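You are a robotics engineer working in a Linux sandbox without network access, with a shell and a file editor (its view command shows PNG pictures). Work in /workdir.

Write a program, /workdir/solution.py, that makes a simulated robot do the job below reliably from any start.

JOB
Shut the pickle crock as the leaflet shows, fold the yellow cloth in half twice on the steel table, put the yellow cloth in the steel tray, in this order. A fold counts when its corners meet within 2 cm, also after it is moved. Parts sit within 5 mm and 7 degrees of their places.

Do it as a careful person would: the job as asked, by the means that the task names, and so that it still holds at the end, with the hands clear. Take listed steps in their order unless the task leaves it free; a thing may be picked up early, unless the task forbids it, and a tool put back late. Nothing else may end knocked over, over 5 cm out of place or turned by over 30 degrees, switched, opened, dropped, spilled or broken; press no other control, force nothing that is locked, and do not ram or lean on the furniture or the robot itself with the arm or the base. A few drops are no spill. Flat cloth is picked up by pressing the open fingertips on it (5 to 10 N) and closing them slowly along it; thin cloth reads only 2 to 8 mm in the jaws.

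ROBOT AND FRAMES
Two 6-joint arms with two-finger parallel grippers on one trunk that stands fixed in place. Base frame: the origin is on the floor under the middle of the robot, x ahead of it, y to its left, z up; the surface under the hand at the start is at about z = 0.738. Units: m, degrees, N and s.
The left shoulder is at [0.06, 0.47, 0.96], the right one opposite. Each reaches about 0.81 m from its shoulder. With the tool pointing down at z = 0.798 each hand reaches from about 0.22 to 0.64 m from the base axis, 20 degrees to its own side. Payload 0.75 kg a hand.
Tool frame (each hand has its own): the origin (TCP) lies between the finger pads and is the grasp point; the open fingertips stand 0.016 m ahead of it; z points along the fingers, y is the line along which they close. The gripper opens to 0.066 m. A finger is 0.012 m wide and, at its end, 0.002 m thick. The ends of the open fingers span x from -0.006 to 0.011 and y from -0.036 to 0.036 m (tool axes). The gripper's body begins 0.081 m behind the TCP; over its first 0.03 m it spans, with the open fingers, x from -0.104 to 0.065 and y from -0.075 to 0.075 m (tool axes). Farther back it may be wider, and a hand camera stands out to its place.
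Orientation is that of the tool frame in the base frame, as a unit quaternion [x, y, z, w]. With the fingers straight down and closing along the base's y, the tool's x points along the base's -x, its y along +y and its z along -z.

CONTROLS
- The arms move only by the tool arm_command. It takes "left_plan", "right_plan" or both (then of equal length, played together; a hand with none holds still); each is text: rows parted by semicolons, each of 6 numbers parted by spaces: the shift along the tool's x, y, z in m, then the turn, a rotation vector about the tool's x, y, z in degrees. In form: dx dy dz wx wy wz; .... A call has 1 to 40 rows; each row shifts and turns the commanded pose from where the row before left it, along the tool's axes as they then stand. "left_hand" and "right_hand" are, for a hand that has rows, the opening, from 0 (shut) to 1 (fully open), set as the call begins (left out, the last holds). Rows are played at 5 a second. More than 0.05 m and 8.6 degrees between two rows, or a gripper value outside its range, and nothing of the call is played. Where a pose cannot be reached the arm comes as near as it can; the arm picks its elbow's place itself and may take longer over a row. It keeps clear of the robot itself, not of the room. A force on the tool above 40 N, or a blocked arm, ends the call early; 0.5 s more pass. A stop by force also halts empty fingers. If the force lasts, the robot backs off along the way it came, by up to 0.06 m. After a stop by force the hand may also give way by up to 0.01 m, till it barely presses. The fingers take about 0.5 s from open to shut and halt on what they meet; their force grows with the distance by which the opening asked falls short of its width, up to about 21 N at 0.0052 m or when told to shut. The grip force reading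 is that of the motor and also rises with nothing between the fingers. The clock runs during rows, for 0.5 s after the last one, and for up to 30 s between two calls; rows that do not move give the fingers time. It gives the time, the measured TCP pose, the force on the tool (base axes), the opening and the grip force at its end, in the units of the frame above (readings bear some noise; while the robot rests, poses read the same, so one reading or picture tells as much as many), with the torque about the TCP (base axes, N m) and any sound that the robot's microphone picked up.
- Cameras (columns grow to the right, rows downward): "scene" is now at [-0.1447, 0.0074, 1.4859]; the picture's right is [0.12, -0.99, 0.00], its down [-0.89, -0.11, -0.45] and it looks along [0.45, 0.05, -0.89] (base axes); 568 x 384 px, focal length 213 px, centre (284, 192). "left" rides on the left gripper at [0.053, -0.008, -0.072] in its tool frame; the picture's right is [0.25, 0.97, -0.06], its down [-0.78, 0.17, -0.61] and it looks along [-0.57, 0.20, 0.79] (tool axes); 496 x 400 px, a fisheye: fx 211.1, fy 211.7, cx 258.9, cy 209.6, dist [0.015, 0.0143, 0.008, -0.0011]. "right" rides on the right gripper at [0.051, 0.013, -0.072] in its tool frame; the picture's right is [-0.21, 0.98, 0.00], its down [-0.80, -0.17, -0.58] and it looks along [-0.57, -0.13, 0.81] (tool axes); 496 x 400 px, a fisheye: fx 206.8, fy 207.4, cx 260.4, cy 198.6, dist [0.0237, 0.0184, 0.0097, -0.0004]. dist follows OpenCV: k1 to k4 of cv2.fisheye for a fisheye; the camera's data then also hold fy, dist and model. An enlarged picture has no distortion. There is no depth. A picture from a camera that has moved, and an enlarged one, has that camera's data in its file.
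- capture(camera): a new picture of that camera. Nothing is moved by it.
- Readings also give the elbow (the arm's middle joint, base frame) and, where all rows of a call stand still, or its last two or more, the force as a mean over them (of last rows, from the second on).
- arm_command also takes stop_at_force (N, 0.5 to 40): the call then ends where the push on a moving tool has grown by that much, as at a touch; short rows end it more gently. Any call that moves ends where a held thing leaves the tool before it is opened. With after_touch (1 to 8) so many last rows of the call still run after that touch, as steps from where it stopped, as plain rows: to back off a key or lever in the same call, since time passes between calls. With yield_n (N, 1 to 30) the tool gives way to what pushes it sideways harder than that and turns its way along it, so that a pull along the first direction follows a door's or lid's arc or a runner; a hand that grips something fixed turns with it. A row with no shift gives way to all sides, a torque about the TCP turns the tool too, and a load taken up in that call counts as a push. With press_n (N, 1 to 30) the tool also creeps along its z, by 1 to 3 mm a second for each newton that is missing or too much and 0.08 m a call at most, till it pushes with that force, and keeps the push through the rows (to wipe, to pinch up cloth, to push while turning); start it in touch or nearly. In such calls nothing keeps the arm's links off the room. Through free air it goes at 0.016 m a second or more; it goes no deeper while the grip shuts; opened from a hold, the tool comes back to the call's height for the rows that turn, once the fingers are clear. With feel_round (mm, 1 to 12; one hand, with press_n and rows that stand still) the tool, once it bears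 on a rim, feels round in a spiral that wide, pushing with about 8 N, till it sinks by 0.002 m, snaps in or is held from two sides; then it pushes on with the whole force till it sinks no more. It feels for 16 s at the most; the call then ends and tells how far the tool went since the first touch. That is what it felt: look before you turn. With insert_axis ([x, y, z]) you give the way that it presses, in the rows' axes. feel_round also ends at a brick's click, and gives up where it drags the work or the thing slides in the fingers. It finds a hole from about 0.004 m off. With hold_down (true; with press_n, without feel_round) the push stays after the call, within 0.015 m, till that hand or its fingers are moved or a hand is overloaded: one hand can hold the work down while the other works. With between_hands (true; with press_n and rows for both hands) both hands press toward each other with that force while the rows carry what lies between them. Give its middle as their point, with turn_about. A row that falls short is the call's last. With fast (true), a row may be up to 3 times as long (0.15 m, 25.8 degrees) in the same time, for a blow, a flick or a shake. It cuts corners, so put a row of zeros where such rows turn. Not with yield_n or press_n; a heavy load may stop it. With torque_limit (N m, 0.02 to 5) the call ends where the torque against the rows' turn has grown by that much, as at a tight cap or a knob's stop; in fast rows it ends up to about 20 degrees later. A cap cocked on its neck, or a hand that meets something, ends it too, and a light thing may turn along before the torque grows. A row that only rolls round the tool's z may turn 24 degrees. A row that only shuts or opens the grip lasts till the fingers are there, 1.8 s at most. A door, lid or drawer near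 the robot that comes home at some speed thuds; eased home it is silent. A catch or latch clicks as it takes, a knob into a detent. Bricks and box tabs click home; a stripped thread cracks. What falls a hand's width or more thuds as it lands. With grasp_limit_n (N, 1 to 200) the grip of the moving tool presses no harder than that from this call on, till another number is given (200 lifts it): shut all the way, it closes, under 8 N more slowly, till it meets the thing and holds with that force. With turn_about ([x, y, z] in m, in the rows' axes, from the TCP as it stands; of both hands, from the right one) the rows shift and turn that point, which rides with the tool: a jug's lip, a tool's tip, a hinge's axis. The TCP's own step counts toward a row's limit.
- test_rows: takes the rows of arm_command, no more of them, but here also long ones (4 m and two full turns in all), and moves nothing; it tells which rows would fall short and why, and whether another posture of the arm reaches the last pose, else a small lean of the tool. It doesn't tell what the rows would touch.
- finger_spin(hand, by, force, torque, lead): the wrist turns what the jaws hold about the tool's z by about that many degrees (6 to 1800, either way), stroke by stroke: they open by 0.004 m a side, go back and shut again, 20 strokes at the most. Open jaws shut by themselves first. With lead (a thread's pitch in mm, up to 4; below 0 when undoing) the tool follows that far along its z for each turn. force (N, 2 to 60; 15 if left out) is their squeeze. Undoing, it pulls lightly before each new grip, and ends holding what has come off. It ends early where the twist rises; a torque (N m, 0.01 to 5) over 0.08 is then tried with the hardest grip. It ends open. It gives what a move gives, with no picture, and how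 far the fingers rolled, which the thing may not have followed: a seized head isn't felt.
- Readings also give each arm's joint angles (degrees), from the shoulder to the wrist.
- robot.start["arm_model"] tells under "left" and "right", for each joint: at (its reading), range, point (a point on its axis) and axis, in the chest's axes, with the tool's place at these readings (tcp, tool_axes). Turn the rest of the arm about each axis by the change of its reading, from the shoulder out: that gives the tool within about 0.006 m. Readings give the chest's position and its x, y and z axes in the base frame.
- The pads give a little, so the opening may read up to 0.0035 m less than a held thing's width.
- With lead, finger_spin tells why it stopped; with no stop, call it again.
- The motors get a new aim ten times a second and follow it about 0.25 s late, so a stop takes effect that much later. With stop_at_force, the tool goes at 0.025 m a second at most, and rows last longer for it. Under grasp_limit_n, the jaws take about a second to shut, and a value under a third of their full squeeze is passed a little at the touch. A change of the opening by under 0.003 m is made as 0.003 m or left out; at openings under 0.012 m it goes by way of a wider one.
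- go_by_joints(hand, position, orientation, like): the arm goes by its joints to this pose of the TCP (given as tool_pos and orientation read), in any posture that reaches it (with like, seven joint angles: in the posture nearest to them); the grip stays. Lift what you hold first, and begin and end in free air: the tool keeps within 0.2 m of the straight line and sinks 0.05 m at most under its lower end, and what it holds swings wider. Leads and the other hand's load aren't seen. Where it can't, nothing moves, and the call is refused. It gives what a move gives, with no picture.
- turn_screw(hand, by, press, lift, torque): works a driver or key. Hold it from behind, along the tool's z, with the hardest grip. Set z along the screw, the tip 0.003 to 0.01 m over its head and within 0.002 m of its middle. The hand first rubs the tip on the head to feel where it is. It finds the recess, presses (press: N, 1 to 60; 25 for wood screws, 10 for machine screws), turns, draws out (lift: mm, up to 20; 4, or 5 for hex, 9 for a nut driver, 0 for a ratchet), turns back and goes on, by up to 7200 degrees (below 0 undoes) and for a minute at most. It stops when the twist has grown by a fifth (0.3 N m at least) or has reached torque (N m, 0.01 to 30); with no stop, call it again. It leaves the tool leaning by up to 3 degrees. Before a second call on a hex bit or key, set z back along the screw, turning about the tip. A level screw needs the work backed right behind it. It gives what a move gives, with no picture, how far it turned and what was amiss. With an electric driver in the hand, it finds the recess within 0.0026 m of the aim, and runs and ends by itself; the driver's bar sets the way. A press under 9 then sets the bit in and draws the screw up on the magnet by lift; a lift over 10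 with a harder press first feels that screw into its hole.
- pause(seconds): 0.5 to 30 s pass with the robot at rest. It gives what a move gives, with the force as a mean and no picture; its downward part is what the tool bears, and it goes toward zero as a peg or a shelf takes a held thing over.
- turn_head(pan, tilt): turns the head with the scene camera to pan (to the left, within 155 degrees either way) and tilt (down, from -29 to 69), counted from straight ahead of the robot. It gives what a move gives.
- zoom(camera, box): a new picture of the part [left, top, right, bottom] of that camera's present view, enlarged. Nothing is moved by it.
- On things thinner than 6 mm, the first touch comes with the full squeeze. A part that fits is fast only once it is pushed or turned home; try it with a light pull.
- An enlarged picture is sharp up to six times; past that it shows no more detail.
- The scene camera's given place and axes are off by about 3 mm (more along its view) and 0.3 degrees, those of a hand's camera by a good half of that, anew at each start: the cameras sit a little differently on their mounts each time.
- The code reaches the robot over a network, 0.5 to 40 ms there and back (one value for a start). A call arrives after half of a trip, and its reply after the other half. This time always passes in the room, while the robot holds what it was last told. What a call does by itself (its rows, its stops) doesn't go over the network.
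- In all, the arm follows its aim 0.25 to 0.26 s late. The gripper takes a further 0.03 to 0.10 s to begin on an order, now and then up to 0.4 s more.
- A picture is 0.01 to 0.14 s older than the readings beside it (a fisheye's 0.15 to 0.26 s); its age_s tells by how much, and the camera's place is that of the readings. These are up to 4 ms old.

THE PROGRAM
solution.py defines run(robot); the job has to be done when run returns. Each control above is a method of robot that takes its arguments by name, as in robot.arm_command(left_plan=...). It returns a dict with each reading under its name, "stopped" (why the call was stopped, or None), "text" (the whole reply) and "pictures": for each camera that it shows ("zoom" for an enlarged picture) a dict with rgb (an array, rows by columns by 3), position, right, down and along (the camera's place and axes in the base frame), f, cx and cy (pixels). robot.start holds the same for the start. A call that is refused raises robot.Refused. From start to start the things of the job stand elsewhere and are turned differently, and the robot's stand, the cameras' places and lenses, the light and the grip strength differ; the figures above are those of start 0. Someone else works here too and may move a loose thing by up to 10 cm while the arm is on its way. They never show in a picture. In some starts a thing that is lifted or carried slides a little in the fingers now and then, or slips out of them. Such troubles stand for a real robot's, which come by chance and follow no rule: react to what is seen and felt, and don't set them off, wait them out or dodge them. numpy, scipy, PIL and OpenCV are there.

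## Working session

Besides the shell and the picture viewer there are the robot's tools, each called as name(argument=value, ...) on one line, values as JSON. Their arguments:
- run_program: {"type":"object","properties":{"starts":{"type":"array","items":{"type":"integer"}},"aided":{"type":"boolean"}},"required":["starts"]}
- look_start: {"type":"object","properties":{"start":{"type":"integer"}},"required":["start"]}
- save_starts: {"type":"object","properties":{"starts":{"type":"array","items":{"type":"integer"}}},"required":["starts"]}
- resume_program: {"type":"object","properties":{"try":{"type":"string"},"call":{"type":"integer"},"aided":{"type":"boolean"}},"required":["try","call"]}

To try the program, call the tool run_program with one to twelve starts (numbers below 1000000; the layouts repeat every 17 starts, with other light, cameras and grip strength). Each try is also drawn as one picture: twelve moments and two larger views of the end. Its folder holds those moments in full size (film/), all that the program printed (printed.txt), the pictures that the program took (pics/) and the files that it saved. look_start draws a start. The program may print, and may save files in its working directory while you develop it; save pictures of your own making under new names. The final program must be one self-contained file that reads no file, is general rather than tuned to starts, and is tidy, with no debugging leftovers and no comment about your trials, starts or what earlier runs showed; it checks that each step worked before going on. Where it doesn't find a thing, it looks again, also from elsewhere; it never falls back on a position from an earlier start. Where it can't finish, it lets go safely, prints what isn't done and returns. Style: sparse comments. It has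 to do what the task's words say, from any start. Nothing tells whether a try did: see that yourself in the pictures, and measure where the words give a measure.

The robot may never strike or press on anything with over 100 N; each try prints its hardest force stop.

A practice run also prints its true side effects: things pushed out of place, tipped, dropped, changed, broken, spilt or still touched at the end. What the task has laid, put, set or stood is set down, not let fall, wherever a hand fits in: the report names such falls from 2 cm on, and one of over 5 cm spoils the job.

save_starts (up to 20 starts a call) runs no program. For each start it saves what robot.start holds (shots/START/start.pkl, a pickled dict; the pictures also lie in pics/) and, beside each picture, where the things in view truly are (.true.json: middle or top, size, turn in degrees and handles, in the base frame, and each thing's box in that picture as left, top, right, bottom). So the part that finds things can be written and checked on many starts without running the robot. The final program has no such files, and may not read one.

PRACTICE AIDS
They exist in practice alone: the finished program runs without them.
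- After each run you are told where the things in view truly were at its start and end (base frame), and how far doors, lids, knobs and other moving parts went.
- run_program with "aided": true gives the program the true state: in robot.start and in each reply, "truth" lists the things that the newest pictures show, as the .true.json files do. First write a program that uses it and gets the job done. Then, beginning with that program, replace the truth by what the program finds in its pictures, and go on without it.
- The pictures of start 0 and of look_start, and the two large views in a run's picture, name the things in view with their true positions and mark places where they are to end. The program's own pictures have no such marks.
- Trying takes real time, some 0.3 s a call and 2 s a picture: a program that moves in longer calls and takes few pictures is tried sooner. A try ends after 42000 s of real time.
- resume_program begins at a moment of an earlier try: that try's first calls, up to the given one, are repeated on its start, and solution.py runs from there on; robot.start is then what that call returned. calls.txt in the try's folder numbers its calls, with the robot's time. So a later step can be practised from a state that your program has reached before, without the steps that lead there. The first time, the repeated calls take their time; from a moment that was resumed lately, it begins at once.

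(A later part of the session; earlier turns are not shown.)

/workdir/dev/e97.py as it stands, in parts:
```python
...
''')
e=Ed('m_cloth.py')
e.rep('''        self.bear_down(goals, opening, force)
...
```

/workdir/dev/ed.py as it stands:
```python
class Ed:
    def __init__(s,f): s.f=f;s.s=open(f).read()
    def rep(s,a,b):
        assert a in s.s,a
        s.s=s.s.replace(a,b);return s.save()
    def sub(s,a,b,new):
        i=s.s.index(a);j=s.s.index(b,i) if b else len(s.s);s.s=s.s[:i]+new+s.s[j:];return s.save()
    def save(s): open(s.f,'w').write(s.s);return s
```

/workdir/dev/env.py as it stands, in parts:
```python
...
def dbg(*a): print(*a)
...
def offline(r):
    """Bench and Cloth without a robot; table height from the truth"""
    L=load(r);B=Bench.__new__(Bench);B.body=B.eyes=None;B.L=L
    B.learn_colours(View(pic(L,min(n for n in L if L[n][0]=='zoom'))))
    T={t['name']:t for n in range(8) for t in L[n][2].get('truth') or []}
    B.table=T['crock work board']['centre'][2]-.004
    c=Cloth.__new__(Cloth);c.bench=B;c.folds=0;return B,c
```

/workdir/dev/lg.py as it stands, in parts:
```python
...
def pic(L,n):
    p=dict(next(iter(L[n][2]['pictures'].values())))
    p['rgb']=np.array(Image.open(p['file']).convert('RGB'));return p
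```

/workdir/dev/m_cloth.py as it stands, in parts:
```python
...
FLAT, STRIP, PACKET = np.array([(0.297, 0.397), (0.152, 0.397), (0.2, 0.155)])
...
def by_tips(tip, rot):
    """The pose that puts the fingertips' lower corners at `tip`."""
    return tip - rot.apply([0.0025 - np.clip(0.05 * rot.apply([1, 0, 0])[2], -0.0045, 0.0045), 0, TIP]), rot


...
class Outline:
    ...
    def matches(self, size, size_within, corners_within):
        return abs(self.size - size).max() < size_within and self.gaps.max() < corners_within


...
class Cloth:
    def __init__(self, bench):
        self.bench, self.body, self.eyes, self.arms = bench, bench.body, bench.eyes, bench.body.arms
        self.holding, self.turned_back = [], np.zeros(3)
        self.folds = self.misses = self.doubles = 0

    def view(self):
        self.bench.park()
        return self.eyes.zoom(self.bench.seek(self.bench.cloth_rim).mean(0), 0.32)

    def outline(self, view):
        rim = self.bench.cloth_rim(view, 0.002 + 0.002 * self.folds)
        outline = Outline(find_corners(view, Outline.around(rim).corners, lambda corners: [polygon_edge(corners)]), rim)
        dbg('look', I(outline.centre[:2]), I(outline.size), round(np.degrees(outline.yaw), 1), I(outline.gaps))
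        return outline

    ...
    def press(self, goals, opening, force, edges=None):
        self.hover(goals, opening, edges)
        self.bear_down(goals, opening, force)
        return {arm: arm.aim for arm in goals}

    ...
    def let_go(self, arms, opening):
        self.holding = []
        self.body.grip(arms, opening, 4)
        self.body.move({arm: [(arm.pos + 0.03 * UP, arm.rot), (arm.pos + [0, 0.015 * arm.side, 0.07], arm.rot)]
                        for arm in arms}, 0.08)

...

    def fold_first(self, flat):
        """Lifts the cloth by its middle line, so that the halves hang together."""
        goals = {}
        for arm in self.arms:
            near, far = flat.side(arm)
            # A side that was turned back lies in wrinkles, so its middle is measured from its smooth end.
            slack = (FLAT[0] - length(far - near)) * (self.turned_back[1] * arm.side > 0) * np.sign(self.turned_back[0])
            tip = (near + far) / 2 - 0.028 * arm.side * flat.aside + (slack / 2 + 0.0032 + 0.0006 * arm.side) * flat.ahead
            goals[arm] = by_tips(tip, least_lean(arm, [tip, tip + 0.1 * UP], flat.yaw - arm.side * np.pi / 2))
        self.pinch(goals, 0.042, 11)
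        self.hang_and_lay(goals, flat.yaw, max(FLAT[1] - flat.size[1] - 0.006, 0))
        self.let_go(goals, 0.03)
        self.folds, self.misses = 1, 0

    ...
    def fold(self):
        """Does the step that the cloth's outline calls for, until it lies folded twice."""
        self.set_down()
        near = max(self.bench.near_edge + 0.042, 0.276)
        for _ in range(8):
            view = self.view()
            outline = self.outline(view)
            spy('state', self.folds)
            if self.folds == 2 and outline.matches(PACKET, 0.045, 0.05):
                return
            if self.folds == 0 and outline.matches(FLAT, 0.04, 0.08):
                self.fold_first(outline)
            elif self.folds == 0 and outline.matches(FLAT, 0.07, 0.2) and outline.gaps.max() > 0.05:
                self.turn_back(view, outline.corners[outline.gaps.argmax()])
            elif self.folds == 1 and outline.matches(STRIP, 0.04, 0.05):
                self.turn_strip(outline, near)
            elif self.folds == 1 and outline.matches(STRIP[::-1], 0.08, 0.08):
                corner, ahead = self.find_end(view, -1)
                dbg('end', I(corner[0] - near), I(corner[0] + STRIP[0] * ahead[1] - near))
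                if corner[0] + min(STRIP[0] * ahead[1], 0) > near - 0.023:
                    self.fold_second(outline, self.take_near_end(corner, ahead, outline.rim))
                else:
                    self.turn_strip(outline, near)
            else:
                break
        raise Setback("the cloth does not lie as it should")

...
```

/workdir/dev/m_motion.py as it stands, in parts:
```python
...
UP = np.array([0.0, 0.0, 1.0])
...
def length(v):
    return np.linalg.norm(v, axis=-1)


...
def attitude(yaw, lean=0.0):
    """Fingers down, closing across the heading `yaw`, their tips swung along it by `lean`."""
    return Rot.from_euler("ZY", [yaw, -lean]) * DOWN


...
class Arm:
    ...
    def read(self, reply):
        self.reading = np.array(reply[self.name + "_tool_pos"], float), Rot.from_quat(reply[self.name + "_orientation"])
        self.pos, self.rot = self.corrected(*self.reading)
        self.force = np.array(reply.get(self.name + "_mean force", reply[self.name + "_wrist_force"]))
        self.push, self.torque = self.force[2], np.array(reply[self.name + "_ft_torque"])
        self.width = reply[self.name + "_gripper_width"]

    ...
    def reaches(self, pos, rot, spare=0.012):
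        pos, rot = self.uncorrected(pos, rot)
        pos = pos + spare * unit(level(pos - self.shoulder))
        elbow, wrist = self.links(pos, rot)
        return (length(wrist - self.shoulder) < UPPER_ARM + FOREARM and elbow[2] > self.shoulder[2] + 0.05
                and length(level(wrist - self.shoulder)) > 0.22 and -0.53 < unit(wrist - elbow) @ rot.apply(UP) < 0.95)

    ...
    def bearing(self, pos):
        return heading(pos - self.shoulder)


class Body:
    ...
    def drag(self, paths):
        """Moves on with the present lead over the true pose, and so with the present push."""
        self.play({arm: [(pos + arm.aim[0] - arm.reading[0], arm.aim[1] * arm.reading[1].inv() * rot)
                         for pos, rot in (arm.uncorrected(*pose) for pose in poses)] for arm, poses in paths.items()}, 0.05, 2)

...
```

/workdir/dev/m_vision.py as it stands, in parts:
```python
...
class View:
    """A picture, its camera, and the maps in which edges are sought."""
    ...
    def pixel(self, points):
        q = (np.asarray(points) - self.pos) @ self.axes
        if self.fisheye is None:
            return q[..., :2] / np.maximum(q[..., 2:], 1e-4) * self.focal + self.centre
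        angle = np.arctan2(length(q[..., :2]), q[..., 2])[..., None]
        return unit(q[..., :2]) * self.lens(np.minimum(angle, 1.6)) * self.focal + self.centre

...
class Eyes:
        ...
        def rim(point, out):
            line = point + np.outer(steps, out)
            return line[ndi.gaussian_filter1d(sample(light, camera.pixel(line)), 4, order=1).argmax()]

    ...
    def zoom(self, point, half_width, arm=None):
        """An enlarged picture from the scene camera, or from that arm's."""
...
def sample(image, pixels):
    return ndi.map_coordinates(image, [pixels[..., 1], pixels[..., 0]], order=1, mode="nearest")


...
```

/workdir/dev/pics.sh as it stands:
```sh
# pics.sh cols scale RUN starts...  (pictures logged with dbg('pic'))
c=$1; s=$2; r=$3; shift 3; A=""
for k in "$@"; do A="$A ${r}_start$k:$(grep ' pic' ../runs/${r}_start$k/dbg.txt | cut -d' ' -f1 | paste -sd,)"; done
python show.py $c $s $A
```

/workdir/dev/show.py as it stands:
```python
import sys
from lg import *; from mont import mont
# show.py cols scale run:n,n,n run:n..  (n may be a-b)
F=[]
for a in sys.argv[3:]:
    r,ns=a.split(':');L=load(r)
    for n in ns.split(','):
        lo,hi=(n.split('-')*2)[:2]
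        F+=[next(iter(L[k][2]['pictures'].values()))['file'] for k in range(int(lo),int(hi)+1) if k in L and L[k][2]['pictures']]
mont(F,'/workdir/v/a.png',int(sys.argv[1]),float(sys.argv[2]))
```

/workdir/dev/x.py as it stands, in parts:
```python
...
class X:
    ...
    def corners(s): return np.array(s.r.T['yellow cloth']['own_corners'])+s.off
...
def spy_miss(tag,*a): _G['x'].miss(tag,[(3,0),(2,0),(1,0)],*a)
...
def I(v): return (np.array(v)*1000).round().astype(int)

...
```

run_program(starts=[6,23,40,57,74], aided=true)

```text
start 6: the program ran to its end; ended at 36 s after 30 calls; force stops 0; side effects: none; picture: runs/133_start6/film.png
truly, at the start (base frame, m): wooden disc middle [0.354, 0.387, 0.771], turned -78.0 degrees; stone ring middle [0.524, 0.215, 0.76], turned -93.0 degrees; stone ring middle [0.597, 0.224, 0.76], turned -164.0 degrees; crock lid middle [0.369, 0.231, 0.772], turned -84.0 degrees; yellow cloth middle [0.543, -0.055, 0.744], its own corners [[0.38, 0.129, 0.744], [0.412, -0.267, 0.748], [0.709, -0.239, 0.744], [0.676, 0.15, 0.744]], 100% lying open; steel table top [0.655, -0.031, 0.743], turned -84.0 degrees; cloth tray top [0.577, -0.367, 0.747], turned -89.0 degrees; crock work board middle [0.468, 0.287, 0.747], turned -84.0 degrees; pickle crock middle [0.566, 0.339, 0.801], turned -84.0 degrees
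truly, at the end (base frame, m): wooden disc middle [0.354, 0.387, 0.771], turned -78.0 degrees; stone ring middle [0.524, 0.215, 0.76], turned -93.0 degrees; stone ring middle [0.597, 0.224, 0.76], turned -164.0 degrees; crock lid middle [0.369, 0.231, 0.772], turned -84.0 degrees; yellow cloth middle [0.543, -0.055, 0.744], its own corners [[0.38, 0.128, 0.744], [0.412, -0.267, 0.746], [0.709, -0.239, 0.744], [0.676, 0.15, 0.744]], 100% lying open; steel table top [0.655, -0.031, 0.743], turned -84.0 degrees; cloth tray top [0.577, -0.367, 0.747], turned -89.0 degrees; pickle crock leaflet middle [0.807, -0.094, 0.876], turned -79.0 degrees; pickle crock middle [0.566, 0.339, 0.801], turned -84.0 degrees; crock work board middle [0.468, 0.287, 0.747], turned -84.0 degrees; steel tray middle [0.577, -0.367, 0.754], turned -89.0 degrees

start 23: the program ran to its end; ended at 41 s after 32 calls; force stops 0; side effects: none; picture: runs/133_start23/film.png
truly, at the start (base frame, m): wooden disc middle [0.354, 0.387, 0.771], turned -78.0 degrees; stone ring middle [0.524, 0.215, 0.76], turned -93.0 degrees; stone ring middle [0.597, 0.224, 0.76], turned -164.0 degrees; crock lid middle [0.369, 0.231, 0.772], turned -84.0 degrees; yellow cloth middle [0.543, -0.055, 0.744], its own corners [[0.38, 0.129, 0.744], [0.412, -0.267, 0.748], [0.709, -0.239, 0.744], [0.676, 0.15, 0.744]], 100% lying open; steel table top [0.655, -0.031, 0.743], turned -84.0 degrees; cloth tray top [0.577, -0.367, 0.747], turned -89.0 degrees; crock work board middle [0.468, 0.287, 0.747], turned -84.0 degrees
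truly, at the end (base frame, m): wooden disc middle [0.354, 0.387, 0.771], turned -78.0 degrees; stone ring middle [0.524, 0.215, 0.76], turned -93.0 degrees; stone ring middle [0.597, 0.224, 0.76], turned -164.0 degrees; crock lid middle [0.369, 0.231, 0.772], turned -84.0 degrees; yellow cloth middle [0.543, -0.055, 0.745], its own corners [[0.38, 0.129, 0.744], [0.413, -0.267, 0.75], [0.708, -0.239, 0.744], [0.676, 0.15, 0.744]], 100% lying open; steel table top [0.655, -0.031, 0.743], turned -84.0 degrees; cloth tray top [0.577, -0.367, 0.747], turned -89.0 degrees; pickle crock leaflet middle [0.807, -0.094, 0.876], turned -79.0 degrees; pickle crock middle [0.566, 0.339, 0.801], turned -84.0 degrees; crock work board middle [0.468, 0.287, 0.747], turned -84.0 degrees; steel tray middle [0.577, -0.367, 0.754], turned -89.0 degrees

start 40: the program ran to its end; ended at 111 s after 78 calls; force stops 0; side effects: none; picture: runs/133_start40/film.png
truly, at the start (base frame, m): wooden disc middle [0.354, 0.387, 0.771], turned -78.0 degrees; stone ring middle [0.524, 0.215, 0.76], turned -93.0 degrees; stone ring middle [0.597, 0.224, 0.76], turned -164.0 degrees; crock lid middle [0.369, 0.231, 0.772], turned -84.0 degrees; yellow cloth middle [0.543, -0.055, 0.744], its own corners [[0.38, 0.129, 0.744], [0.412, -0.267, 0.748], [0.709, -0.239, 0.744], [0.676, 0.15, 0.744]], 100% lying open; steel table top [0.655, -0.031, 0.743], turned -84.0 degrees; cloth tray top [0.577, -0.367, 0.747], turned -89.0 degrees; crock work board middle [0.468, 0.287, 0.747], turned -84.0 degrees; pickle crock middle [0.566, 0.339, 0.801], turned -84.0 degrees
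truly, at the end (base frame, m): wooden disc middle [0.354, 0.387, 0.771], turned -78.0 degrees; stone ring middle [0.524, 0.215, 0.76], turned -93.0 degrees; stone ring middle [0.597, 0.224, 0.76], turned -164.0 degrees; crock lid middle [0.369, 0.231, 0.772], turned -84.0 degrees; yellow cloth middle [0.446, -0.041, 0.746], its own corners [[0.376, 0.156, 0.744], [0.371, -0.241, 0.751], [0.376, -0.238, 0.744], [0.394, 0.154, 0.744]], 51% lying open; steel table top [0.655, -0.031, 0.743], turned -84.0 degrees; cloth tray top [0.576, -0.368, 0.747], turned -89.0 degrees; pickle crock middle [0.566, 0.339, 0.801], turned -84.0 degrees; crock work board middle [0.468, 0.287, 0.747], turned -84.0 degrees; steel tray middle [0.576, -0.368, 0.754], turned -89.0 degrees

start 57: the program ran to its end; ended at 28 s after 26 calls; force stops 0; side effects: none; picture: runs/133_start57/film.png
truly, at the start (base frame, m): wooden disc middle [0.354, 0.387, 0.771], turned -78.0 degrees; stone ring middle [0.524, 0.215, 0.76], turned -93.0 degrees; stone ring middle [0.597, 0.225, 0.76], turned -164.0 degrees; crock lid middle [0.369, 0.231, 0.772], turned -84.0 degrees; yellow cloth middle [0.543, -0.055, 0.744], its own corners [[0.38, 0.129, 0.744], [0.412, -0.267, 0.748], [0.709, -0.238, 0.744], [0.676, 0.15, 0.744]], 100% lying open; steel table top [0.655, -0.031, 0.743], turned -84.0 degrees; cloth tray top [0.577, -0.367, 0.747], turned -89.0 degrees; pickle crock middle [0.566, 0.339, 0.801], turned -84.0 degrees; crock work board middle [0.468, 0.288, 0.747], turned -84.0 degrees; steel tray middle [0.577, -0.367, 0.754], turned -89.0 degrees
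truly, at the end (base frame, m): wooden disc middle [0.354, 0.387, 0.771], turned -78.0 degrees; stone ring middle [0.524, 0.215, 0.76], turned -93.0 degrees; stone ring middle [0.597, 0.225, 0.76], turned -164.0 degrees; crock lid middle [0.369, 0.231, 0.772], turned -84.0 degrees; yellow cloth middle [0.543, -0.055, 0.744], its own corners [[0.38, 0.129, 0.744], [0.412, -0.267, 0.748], [0.709, -0.238, 0.744], [0.676, 0.15, 0.744]], 100% lying open; steel table top [0.655, -0.031, 0.743], turned -84.0 degrees; cloth tray top [0.577, -0.367, 0.747], turned -89.0 degrees; pickle crock leaflet middle [0.807, -0.094, 0.876], turned -79.0 degrees; pickle crock middle [0.566, 0.339, 0.801], turned -84.0 degrees; crock work board middle [0.468, 0.288, 0.747], turned -84.0 degrees; steel tray middle [0.577, -0.367, 0.754], turned -89.0 degrees

start 74: the program ran to its end; ended at 116 s after 81 calls; force stops 0; side effects: none; picture: runs/133_start74/film.png
truly, at the start (base frame, m): wooden disc middle [0.354, 0.387, 0.771], turned -78.0 degrees; stone ring middle [0.524, 0.215, 0.76], turned -93.0 degrees; stone ring middle [0.597, 0.224, 0.76], turned -164.0 degrees; crock lid middle [0.369, 0.231, 0.772], turned -84.0 degrees; yellow cloth middle [0.543, -0.055, 0.744], its own corners [[0.38, 0.129, 0.744], [0.412, -0.267, 0.748], [0.709, -0.239, 0.744], [0.676, 0.15, 0.744]], 100% lying open; steel table top [0.655, -0.031, 0.743], turned -84.0 degrees; cloth tray top [0.577, -0.367, 0.747], turned -89.0 degrees; crock work board middle [0.468, 0.287, 0.747], turned -84.0 degrees; pickle crock middle [0.566, 0.339, 0.801], turned -84.0 degrees
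truly, at the end (base frame, m): wooden disc middle [0.354, 0.387, 0.771], turned -78.0 degrees; stone ring middle [0.524, 0.215, 0.76], turned -93.0 degrees; stone ring middle [0.597, 0.224, 0.76], turned -164.0 degrees; crock lid middle [0.369, 0.231, 0.772], turned -84.0 degrees; yellow cloth middle [0.444, -0.036, 0.745], its own corners [[0.374, 0.161, 0.745], [0.373, -0.236, 0.751], [0.376, -0.235, 0.744], [0.378, 0.162, 0.744]], 51% lying open; steel table top [0.655, -0.031, 0.743], turned -84.0 degrees; cloth tray top [0.577, -0.367, 0.747], turned -89.0 degrees; pickle crock middle [0.566, 0.339, 0.801], turned -84.0 degrees; steel tray middle [0.577, -0.367, 0.754], turned -89.0 degrees; crock work board middle [0.468, 0.287, 0.747], turned -84.0 degrees
```

```bash
cd /workdir/dev; for s in 6 23 40 57 74; do echo $s $(grep "leaf\|<" ../runs/133_start$s/dbg.txt | cut -d' ' -f3-); done; sh pics.sh 6 0.5 133 6 23 40 57 74
```

```text
6 lean 1.1 < bear_down:1152 < press:1126 < main:1549 < run:1519 Setback('a pose is out of reach')
23 lean 1.1 < bear_down:1152 < press:1126 < main:1549 < run:1519 Setback('a pose is out of reach')
40 lean 0.65 pressed [0 0] -79.0 drawn [-18 25] -78.0 end [-90 52] -62.0
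57 lean 1.1 < play:221 < move:224 < hover:1113 < press:1125 < main:1549 < run:1519 Setback('a pose is out of reach')
74 lean 0.75 pressed [0 0] -79.0 drawn [-3 0] -79.0 end [-3 0] -79.0Traceback (most recent call last):
  File "/workdir/dev/show.py", line 9, in <module>
    F+=[next(iter(L[k][2]['pictures'].values()))['file'] for k in range(int(lo),int(hi)+1) if k in L and L[k][2]['pictures']]
                                                                        ~~~^^^^
ValueError: invalid literal for int() with base 10: ''
```

View /workdir/v/a.png

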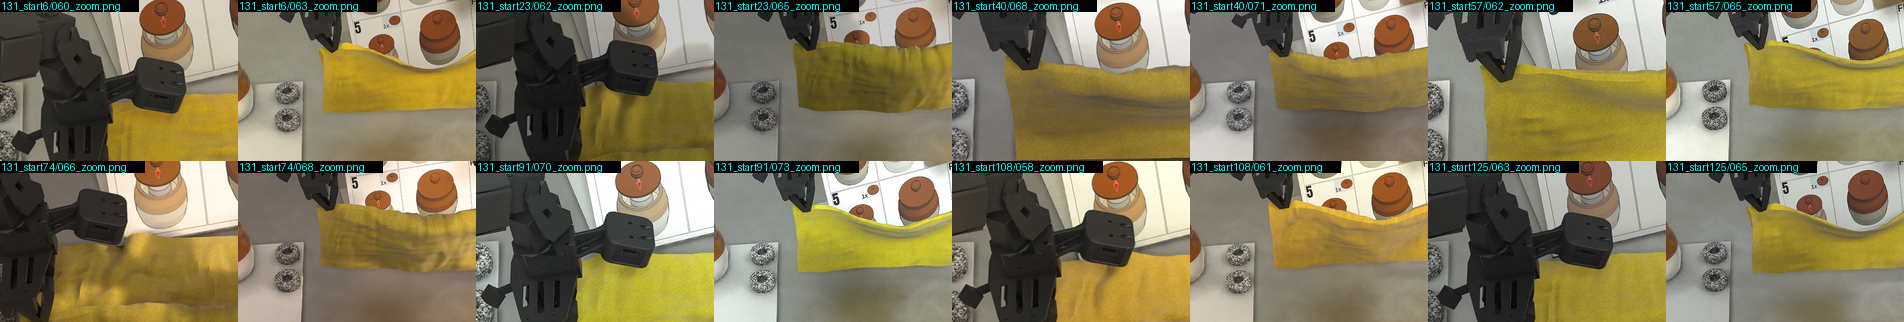

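```bash
cd /workdir/dev; cat lg.py; sed -n '/^class View/,/^def sample\|^def edge_normals/p' m_vision.py | head -130; head -30 a121.py
```

```text
import pickle,glob,json,numpy as np
from PIL import Image
def rundir(r):
    r=str(r)
    if '_' in r: a,b=r.split('_'); return sorted(glob.glob(f'/workdir/runs/{int(a):03d}_*{b}'),key=len)[0]
    return sorted(glob.glob(f'/workdir/runs/{int(r):03d}_*'))[0]
def load(r):
    L={};f=open(rundir(r)+'/log.pkl','rb')
    files=sorted(glob.glob(rundir(r)+'/pics/*.png'),key=lambda p:int(p.split('/')[-1].split('_')[0]))
    files=[p for p in files if not p.split('/')[-1].startswith('000')]
    while 1:
        try: n,name,kw,q=pickle.load(f)
        except EOFError: return L
        if n>0 and name!='note':
            for c,p in q['pictures'].items():
                p['file']=files.pop(0) if files else None
        L[n]=(name,kw,q)
def pic(L,n):
    p=dict(next(iter(L[n][2]['pictures'].values())))
    p['rgb']=np.array(Image.open(p['file']).convert('RGB'));return p
class View:
    """A picture, its camera, and the maps in which edges are sought."""

    def __init__(self, picture, distance=0.25):
        self.rgb = picture["rgb"]
        self.given = (np.array(picture["position"], float),
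                      Rot.from_matrix(np.transpose([picture[k] for k in ("right", "down", "along")])))
        self.pos, self.axes = self.given[0], self.given[1].as_matrix()
        self.focal = np.array([picture["f"], picture.get("fy", picture["f"])])
        self.centre = np.array([picture["cx"], picture["cy"]]) - 0.5
        self.fisheye = picture.get("dist") if picture.get("model") == "fisheye" else None
        self.size = np.array(self.rgb.shape[1::-1])
        self.scale = picture["f"] / distance
        soft = cv2.GaussianBlur(self.rgb.astype(np.float32), (0, 0), 0.8)
        red, green, blue = np.moveaxis(soft, 2, 0)
        self.dark = (soft.max(2) < 0.27 * np.percentile(soft.max(2), 90)).astype(np.float32)
        self.light = np.log(soft.mean(2) + 15)
        self.warm = 2 * (red - blue) / (red + blue + 30)
        self.yellow = 2 * (np.minimum(red, green) - blue) / (green + blue + 30)
        self.ruddy = (red - green) / np.maximum(red - blue, 10)

    @cached_property
    def stone(self):
        """About 1 where the picture is speckled, 0 on plain faces, steps and thin lines."""
        def disc(width):
            return cv2.getStructuringElement(cv2.MORPH_ELLIPSE, (2 * round(width * self.scale / 2) + 3,) * 2)

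        grain = disc(0.0035)
        speckle = cv2.morphologyEx(self.light, cv2.MORPH_CLOSE, grain) - cv2.morphologyEx(self.light, cv2.MORPH_OPEN, grain)
        speckle = cv2.morphologyEx(cv2.morphologyEx(speckle, cv2.MORPH_CLOSE, grain), cv2.MORPH_OPEN, disc(0.007))
        return cv2.GaussianBlur(np.clip(speckle / 0.25 - 0.4, 0, 1), (0, 0), 1.0)

    def remount(self, shift):
        self.given = self.given[0] + self.given[1].apply(shift), self.given[1]

    def correct(self, about, twist):
        turn = Rot.from_rotvec(twist[3:])
        self.pos, self.axes = about + twist[:3] + turn.apply(self.given[0] - about), (turn * self.given[1]).as_matrix()

    def lens(self, angle):
        return angle * (1 + sum(k * angle ** (2 * i + 2) for i, k in enumerate(self.fisheye)))

    def pixel(self, points):
        q = (np.asarray(points) - self.pos) @ self.axes
        if self.fisheye is None:
            return q[..., :2] / np.maximum(q[..., 2:], 1e-4) * self.focal + self.centre
        angle = np.arctan2(length(q[..., :2]), q[..., 2])[..., None]
        return unit(q[..., :2]) * self.lens(np.minimum(angle, 1.6)) * self.focal + self.centre

    def ray(self, pixels):
        m = (np.asarray(pixels, float) - self.centre) / self.focal
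        return unit(np.concatenate([m, np.ones_like(m[..., :1])], -1)) @ self.axes.T

    def point(self, pixels, z):
        d = self.ray(pixels)
        return self.pos + d * (z - self.pos[2]) / np.minimum(d[..., 2:], -1e-3)

    def shows(self, pixels, margin=3):
        return np.all((pixels > margin) & (pixels < self.size - 1 - margin), axis=-1)


class Eyes:
    """Takes pictures of places given in the base frame."""

    def __init__(self, robot, body):
        self.robot = robot
        self.scene = View(robot.start["pictures"]["scene"])
        self.riding, self.mount = {}, {arm: np.zeros(3) for arm in body.arms}
        for arm in body.arms:
            view = self.riding[arm] = View(robot.start["pictures"][arm.name])
            view.pos, view.axes = arm.rot.inv().apply(view.pos - arm.pos), arm.rot.inv().as_matrix() @ view.axes

    def capture(self, camera):
        return View(self.robot.capture(camera=camera)["pictures"][camera])

    def find_mount(self, arm, views):
        """Finds how far off its given place a hand's camera sits, from where these pictures show the open fingertips."""
        camera, light, steps = self.riding[arm], np.mean([view.light for view in views], 0), np.arange(-0.006, 0.006, 0.0001)

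        def rim(point, out):
            line = point + np.outer(steps, out)
            return line[ndi.gaussian_filter1d(sample(light, camera.pixel(line)), 4, order=1).argmax()]

        faces = np.array([rim([0.002, side * FULL_OPENING / 2, TIP], [0, -side, 0]) for side in (-1, 1)])
        corner = np.mean([rim(face * [1, 1.05, 1] + [0.005, 0, 0], [1, 0, 0]) for face in faces], 0)
        place = [0.008, 0, TIP] + (camera.pos - corner) * FULL_OPENING / length(faces[1] - faces[0])
        self.mount[arm] = np.clip(place - camera.pos, -0.004, 0.004) @ camera.axes
        dbg('mount', I(10 * (place - camera.pos)))
        for view in views:
            view.remount(self.mount[arm])

    def turn_head(self, pan, tilt):
        self.robot.turn_head(pan=pan, tilt=tilt)
        self.robot.pause(seconds=0.5)
        self.scene = self.capture("scene")

    def zoom(self, point, half_width, arm=None):
        """An enlarged picture from the scene camera, or from that arm's."""
        camera = self.riding[arm] if arm else self.scene
        point = arm.rot.inv().apply(point - arm.pos) if arm else point
        distance = length(point - camera.pos) if arm else (point - camera.pos) @ camera.axes[:, 2]
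        half = np.minimum(camera.focal * half_width / distance * [1, 1 if arm else 0.676], camera.size / 2)
        middle = np.clip(camera.pixel(point), half, camera.size - half)
        reply = self.robot.zoom(camera=arm.name if arm else "scene", box=[int(v) for v in (*middle - half, *middle + half)])
        view = View(reply["pictures"]["zoom"], distance)
        if arm:
            view.remount(self.mount[arm])
            view.correct(arm.reading[0], arm.error_basis(*arm.reading) @ arm.errors)
        return view


def sample(image, pixels):
# the lift check: how far the cloth's outline reaches behind the fingertips (at their height), against the truth
import os;os.environ['MODS']='m_motion m_vision m_scene m_shapes m_crock m_cloth'
exec(open('env.py').read());import re
vec=lambda s:[np.array(v.split(),float) for v in re.findall(r'\[(.*?)\]',s)]
def meas(B,v,T):
    rim=B.cloth_rim(v,T[2]-B.table)-T;f=lambda a,b:rim[(-rim[:,1]>a)&(-rim[:,1]<b),0].min()*1000
    return np.array([rim[:,0].min()*1000,f(-.005,.005),f(.01,.02),f(.04,.05),f(.085,.095)])
A=[]
for r in('089','095','096','106','112','117','118','119','120'):
  for d in sorted(glob.glob(f'/workdir/runs/{r}_start*')):
    ev=re.findall(r'(\d+) lifted sp \d+ (.*)',open(d+'/dbg.txt').read())
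    if not ev: continue
    B,c=offline(d[14:]);L=B.L
    for n,s in ev:
        n=int(n);k=vec(s);q=L[n-1][2]
        if L[n+1][0]!='zoom': continue
        class a: pos=np.array(q['left_tool_pos']);rot=Rot.from_quat(q['left_orientation'])
        C=[t for t in L[n][2]['truth'] if t['name']=='yellow cloth'][0]['own_corners'];T=np.array(C[1])-k[1]/1000
        A.append((d[14:],meas(B,View(pic(L,n+1)),T),k))
G=np.array([m for _,m,k in A if k[0][0]>-20]);print(len(G));print(np.percentile(G,[0,2,10,50],axis=0))
for d,m,k in A:
    if k[0][0]<=-14 or m[2]<-14: print(d,m,*k)
```

```bash
cd /workdir/dev; cat env.py; cat > a122.py <<'E'
# far edge of the flat cloth: bulge and what lies beyond it
import os;os.environ['MODS']='m_motion m_vision m_scene m_shapes m_crock m_cloth'
exec(open('env.py').read());import re,pickle
import matplotlib;matplotlib.use('Agg');import matplotlib.pyplot as P
A={}
for r in('088','089','094','095','096','106','112','117','118','119','120','131'):
  for d in sorted(glob.glob(f'/workdir/runs/{r}_start*')):
    s=int(d.split('start')[1]);ev=re.findall(r'(\d+) look',open(d+'/dbg.txt').read())
    if not ev or s in A: continue
    B,c=offline(d[14:]);v=View(pic(B.L,int(ev[0])));c.folds=0;o=c.outline(v)
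    u=np.arange(.02,.38,.002);a,b=(o.rim-o.corners[2])@o.ahead,-(o.rim-o.corners[2])@o.aside;k=a>-.02;i=b[k].argsort()
    prof=np.interp(u,b[k][i],a[k][i]);pts=o.corners[2]-u[:,None]*o.aside+prof[:,None]*o.ahead
    near=np.median(sample(v.light,v.pixel(pts-.32*o.ahead)))
    A[s]=prof,sample(v.light,v.pixel(pts+.007*o.ahead))-near,d[14:],int(ev[0])
pickle.dump(A,open('/tmp/far.pkl','wb'))
f,ax=P.subplots(2,figsize=(10,7))
for s,(p,l,*_) in A.items():
    k=dict(c='r',lw=1,zorder=3) if s%17==6 else dict(c='g' if s%17==2 else 'b' if s%17==1 else 'k',lw=.4)
    ax[0].plot(u,p*1e3,**k);ax[1].plot(u,l,**k)
P.savefig('/workdir/v/a.png');print(len(A))
E
python a122.py 2>&1 | tail -3
```

```text
import sys,os,time
from lg import *; from mont import mont; from survey import things
np.set_printoptions(precision=1,suppress=True,linewidth=200)
for _f in os.environ.get('MODS','m_motion m_vision m_scene').split():
    if os.path.exists(f'/workdir/dev/{_f}.py'): exec(compile(open(f'/workdir/dev/{_f}.py').read(),f'/workdir/dev/{_f}.py','exec'))
S10=[1,2,6,9,10,12,13,14,16,17,21,22]
def show(V,sets,scale=1):
    im=cv2.resize(V.rgb,None,fx=scale,fy=scale)
    for U,col in sets:
        for u in np.reshape(U,(-1,2)):
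            if np.all(abs(u)<5000): cv2.circle(im,tuple((((u+.5)*scale-.5)*16).astype(int)),12,col,-1,cv2.LINE_AA,4)
    return im
def gray(a,lo,hi): return np.repeat((np.clip((a-lo)/(hi-lo),0,1)*255).astype(np.uint8)[...,None],3,2)
def dbg(*a): print(*a)
class Replay:
    """answers calls from a log, in order"""
    Refused=KeyError
    def __init__(s,r):
        s.L=load(r);s.n=0;s.start=dict(s.L[0][2]);s.start['pictures']={c:dict(p,rgb=np.array(Image.open(rundir(r)+f'/pics/000_{c}.png').convert('RGB'))) for c,p in s.start['pictures'].items()}
    def __getattr__(s,name):
        def call(**kw):
            s.n+=1;nm,k,q=s.L[s.n];assert nm==name,(s.n,nm,name)
            return dict(q,pictures={c:pic(s.L,s.n) for c in q['pictures']})
        return call

if os.path.exists('/workdir/v/a.png'): os.remove('/workdir/v/a.png')

def calibrated(r):
    """Bench after survey, replayed; B.view(n,dist) gives the corrected hand zoom of call n"""
    R=Replay(r);B=Bench(R);B.survey();L=R.L
    def view(n,dist=.15):
        a=B.body.left if L[n][1]['camera']=='left' else B.body.right
        a.read(L[max(k for k in range(n) if 'left_tool_pos' in L[k][2])][2])
        V=View(pic(L,n),dist);V.correct(a.reading[0],a.error_basis(*a.reading)@a.errors);return V
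    def true(n,name):
        for k in range(n,-1,-1):
            c=[t for t in L[k][2].get('truth') or [] if t['name']==name]
            if c: return c
    B.view,B.L,B.true=view,L,true;B.off=B.board-true(22,'crock work board')[0]['centre']-[0,0,.004]
    return B

def offline(r):
    """Bench and Cloth without a robot; table height from the truth"""
    L=load(r);B=Bench.__new__(Bench);B.body=B.eyes=None;B.L=L
    B.learn_colours(View(pic(L,min(n for n in L if L[n][0]=='zoom'))))
    T={t['name']:t for n in range(8) for t in L[n][2].get('truth') or []}
    B.table=T['crock work board']['centre'][2]-.004
    c=Cloth.__new__(Cloth);c.bench=B;c.folds=0;return B,c
    import matplotlib;matplotlib.use('Agg');import matplotlib.pyplot as P
    ^^^^^^^^^^^^^^^^^
ModuleNotFoundError: No module named 'matplotlib'
```

```bash
cd /workdir/dev; python - <<'E'
s=open('a122.py').read()
s=s.replace("import matplotlib;matplotlib.use('Agg');import matplotlib.pyplot as P","dbg=I=lambda *a:0")
s=s[:s.index("f,ax=")]+'''im=np.full((700,900,3),255,np.uint8)
for s,(p,l,*_) in sorted(A.items(),key=lambda kv:kv[0]%17==6):
    col=(255,0,0) if s%17==6 else (0,170,0) if s%17==2 else (0,0,255) if s%17==1 else (90,90,90)
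    for y in (230-p*1e4,580-l*200): cv2.polylines(im,[np.c_[u*2250,y].astype(np.int32)],False,col,1,cv2.LINE_AA)
Image.fromarray(im).save('/workdir/v/a.png');print(len(A))
'''
open('a122.py','w').write(s)
E
python a122.py 2>&1 | tail -3
```

```text
117
```

View /workdir/v/a.png

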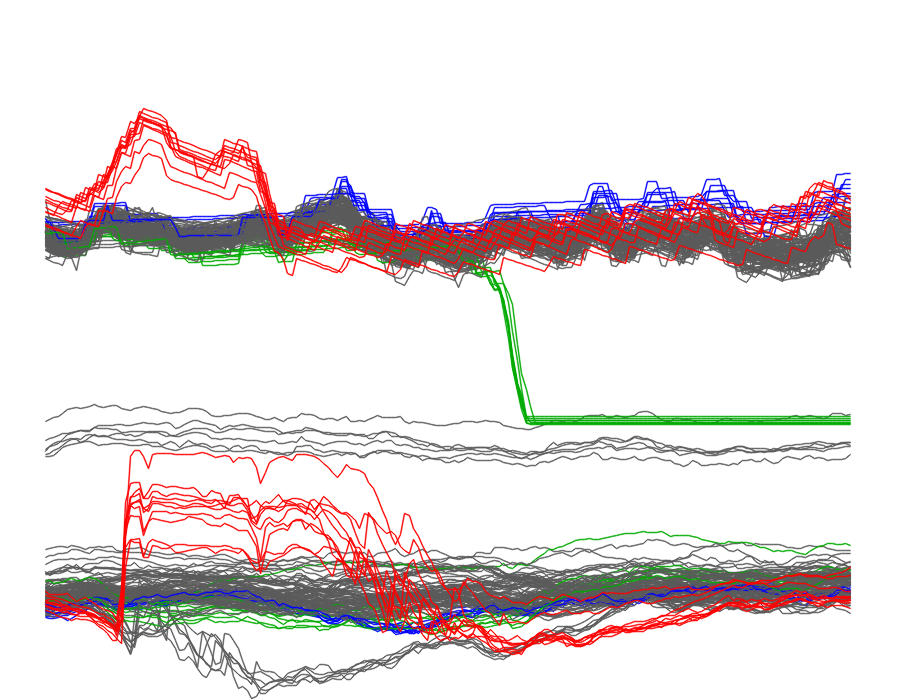

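```bash
cd /workdir/dev; cp m_cloth.py old/m_cloth_129.py; python - <<'E'
from ed import Ed
e=Ed('m_cloth.py')
e.rep('''    def fold_first(self, flat):
''','''    def find_snag(self, view, flat):
        """Where the cloth's far edge rides up the white leaflet, if it does."""
        edge = flat.rim[(flat.rim - flat.corners[2]) @ flat.ahead > -0.005]
        bulge, behind = (edge - flat.corners[2]) @ flat.ahead, sample(view.light, view.pixel(edge + 0.007 * flat.ahead))
        if bulge.max() > 0.005 and np.median(behind[bulge > bulge.max() - 0.002]) > np.percentile(behind, 20) + 0.2:
            return edge[bulge.argmax()] - bulge.max() * flat.ahead
        return None

    def free_edge(self, flat, snag):
        """Draws a caught edge down and away with a fingertip; lifted, it would take the leaflet along."""
        arm = min(self.arms, key=lambda arm: length(snag - arm.shoulder))
        pos, rot = by_tips(snag, attitude(arm.bearing(snag), 0.7))
        for back in np.arange(0.025, 0.1, 0.003):
            if arm.reaches(pos - back * flat.ahead - 0.015 * UP, rot, 0.02):
                break
        self.tugs += 1
        dbg('tug', I(back), I((snag - flat.corners[2]) @ flat.aside))
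        self.press({arm: (pos - back * flat.ahead, rot)}, 0.004, 7)
        self.body.drag({arm: [(pos - (back + 0.02) * flat.ahead + 0.04 * arm.side * flat.aside, rot)]})
        self.let_go([arm], 0.004)

    def fold_first(self, flat):
''')
e.rep('''                self.fold_first(outline)
''','''                snag = self.find_snag(view, outline)
                if snag is None or self.tugs == 3:
                    self.fold_first(outline)
                else:
                    self.free_edge(outline, snag)
''')
e.rep("self.folds = self.misses = self.doubles = 0","self.folds = self.misses = self.doubles = self.tugs = 0")
E
cat > a123.py <<'E'
# find_snag on every logged flat view
import os;os.environ['MODS']='m_motion m_vision m_scene m_shapes m_crock m_cloth'
exec(open('env.py').read());import re
dbg=I=lambda *a:0
N=0
for r in('087','088','089','093','094','095','096','106','112','117','118','119','120','131','132','133'):
  for d in sorted(glob.glob(f'/workdir/runs/{r}_start*')):
    s=int(d.split('start')[1]);ev=re.findall(r'(\d+) look \[.*?\] \[ *(\d+) +(\d+)\]',open(d+'/dbg.txt').read())
    ev=[int(n) for n,a,b in ev if abs(int(a)-297)<40 and abs(int(b)-397)<40]
    if not ev: continue
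    B,c=offline(d[14:])
    for n in ev:
        v=View(pic(B.L,n));f=c.outline(v)
        if not f.matches(FLAT,.04,.08): continue
        N+=1;e=f.rim[(f.rim-f.corners[2])@f.ahead>-.005];b,l=(e-f.corners[2])@f.ahead,sample(v.light,v.pixel(e+.007*f.ahead))
        k=np.median(l[b>b.max()-.002])-np.percentile(l,20)
        if s%17==6 or b.max()>.0042 and k>.12: print(d[14:],'L',s%17,n,round(b.max()*1e3,1),round(float(k),2),round((e[b.argmax()]-f.corners[2])@f.aside*1e3),c.find_snag(v,f) is not None)
print(N)
E
python a123.py
```

```text
087_start70 L 2 53 4.8 0.15 -387 False
087_start70 L 2 57 4.9 0.14 -387 False
088_start74 L 6 165 7.8 0.77 -64 True
089_start6 L 6 160 11.4 0.45 -61 True
093_start1 L 1 213 7.2 0.13 -270 False
093_start35 L 1 205 5.8 0.13 -269 False
093_start35 L 1 209 5.9 0.13 -269 False
093_start70 L 2 215 4.9 0.2 -3 False
094_start74 L 6 25 7.9 0.77 -68 True
095_start35 L 1 85 7.3 0.15 -265 False
095_start35 L 1 89 7.5 0.14 -265 False
096_start23 L 6 172 11.5 0.47 -62 True
106_start23 L 6 25 11.1 0.47 -62 True
112_start125 L 6 179 10.8 0.43 -61 True
118_start142 L 6 25 9.2 0.67 -65 True
119_start159 L 6 25 11.8 0.59 -62 True
131_start108 L 6 25 10.5 0.63 -63 True
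131_start125 L 6 25 11.1 0.42 -61 True
131_start23 L 6 25 11.4 0.47 -62 True
131_start40 L 6 25 11.1 0.71 -63 True
131_start57 L 6 25 12.3 0.54 -63 True
131_start6 L 6 25 11.4 0.45 -63 True
131_start74 L 6 25 7.5 0.77 -64 True
131_start91 L 6 25 11.2 0.65 -61 True
132_start23 L 6 25 11.1 0.47 -62 True
132_start40 L 6 25 11.3 0.71 -63 True
132_start40 L 6 43 15.2 0.36 -16 True
132_start57 L 6 25 12.6 0.54 -63 True
132_start6 L 6 25 11.4 0.44 -62 True
132_start74 L 6 25 6.8 0.77 -63 True
132_start74 L 6 42 17.4 0.02 -8 False
133_start23 L 6 25 11.4 0.47 -62 True
133_start40 L 6 25 11.3 0.71 -63 True
133_start40 L 6 41 13.6 -0.29 -9 False
133_start57 L 6 25 12.6 0.53 -63 True
133_start6 L 6 25 11.3 0.44 -62 True
133_start74 L 6 25 7.0 0.77 -62 True
133_start74 L 6 41 4.9 0.0 -50 False
210
```

```bash
cd /workdir/dev; sed -i 's/np.percentile(behind, 20) + 0.2:/np.percentile(behind, 20) + 0.27:/' m_cloth.py; cat > t51.py <<'E'
def leaf(x,tag):
    x.B.eyes.zoom(np.array([.7,-.1,.85]),.5);t=x.r.T.get('pickle crock leaflet');dbg('leaf',tag,I(t['centre'])[:2]-[807,-94],t.get('yaw'))
def main(x):
    c=x.c;v=c.view();flat=c.outline(v);E=x.B.eyes
    at=c.find_snag(v,flat);c.free_edge(flat,at)
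    v=c.view();flat=c.outline(v);dbg('pic');E.zoom(at,.08);dbg('pic');leaf(x,c.find_snag(v,flat) is not None)
    c.fold_first(flat)
    c.view();dbg('pic');leaf(x,'end');spy_miss('leaf')
E
./mk t51.py
```

```text
(no output)
```

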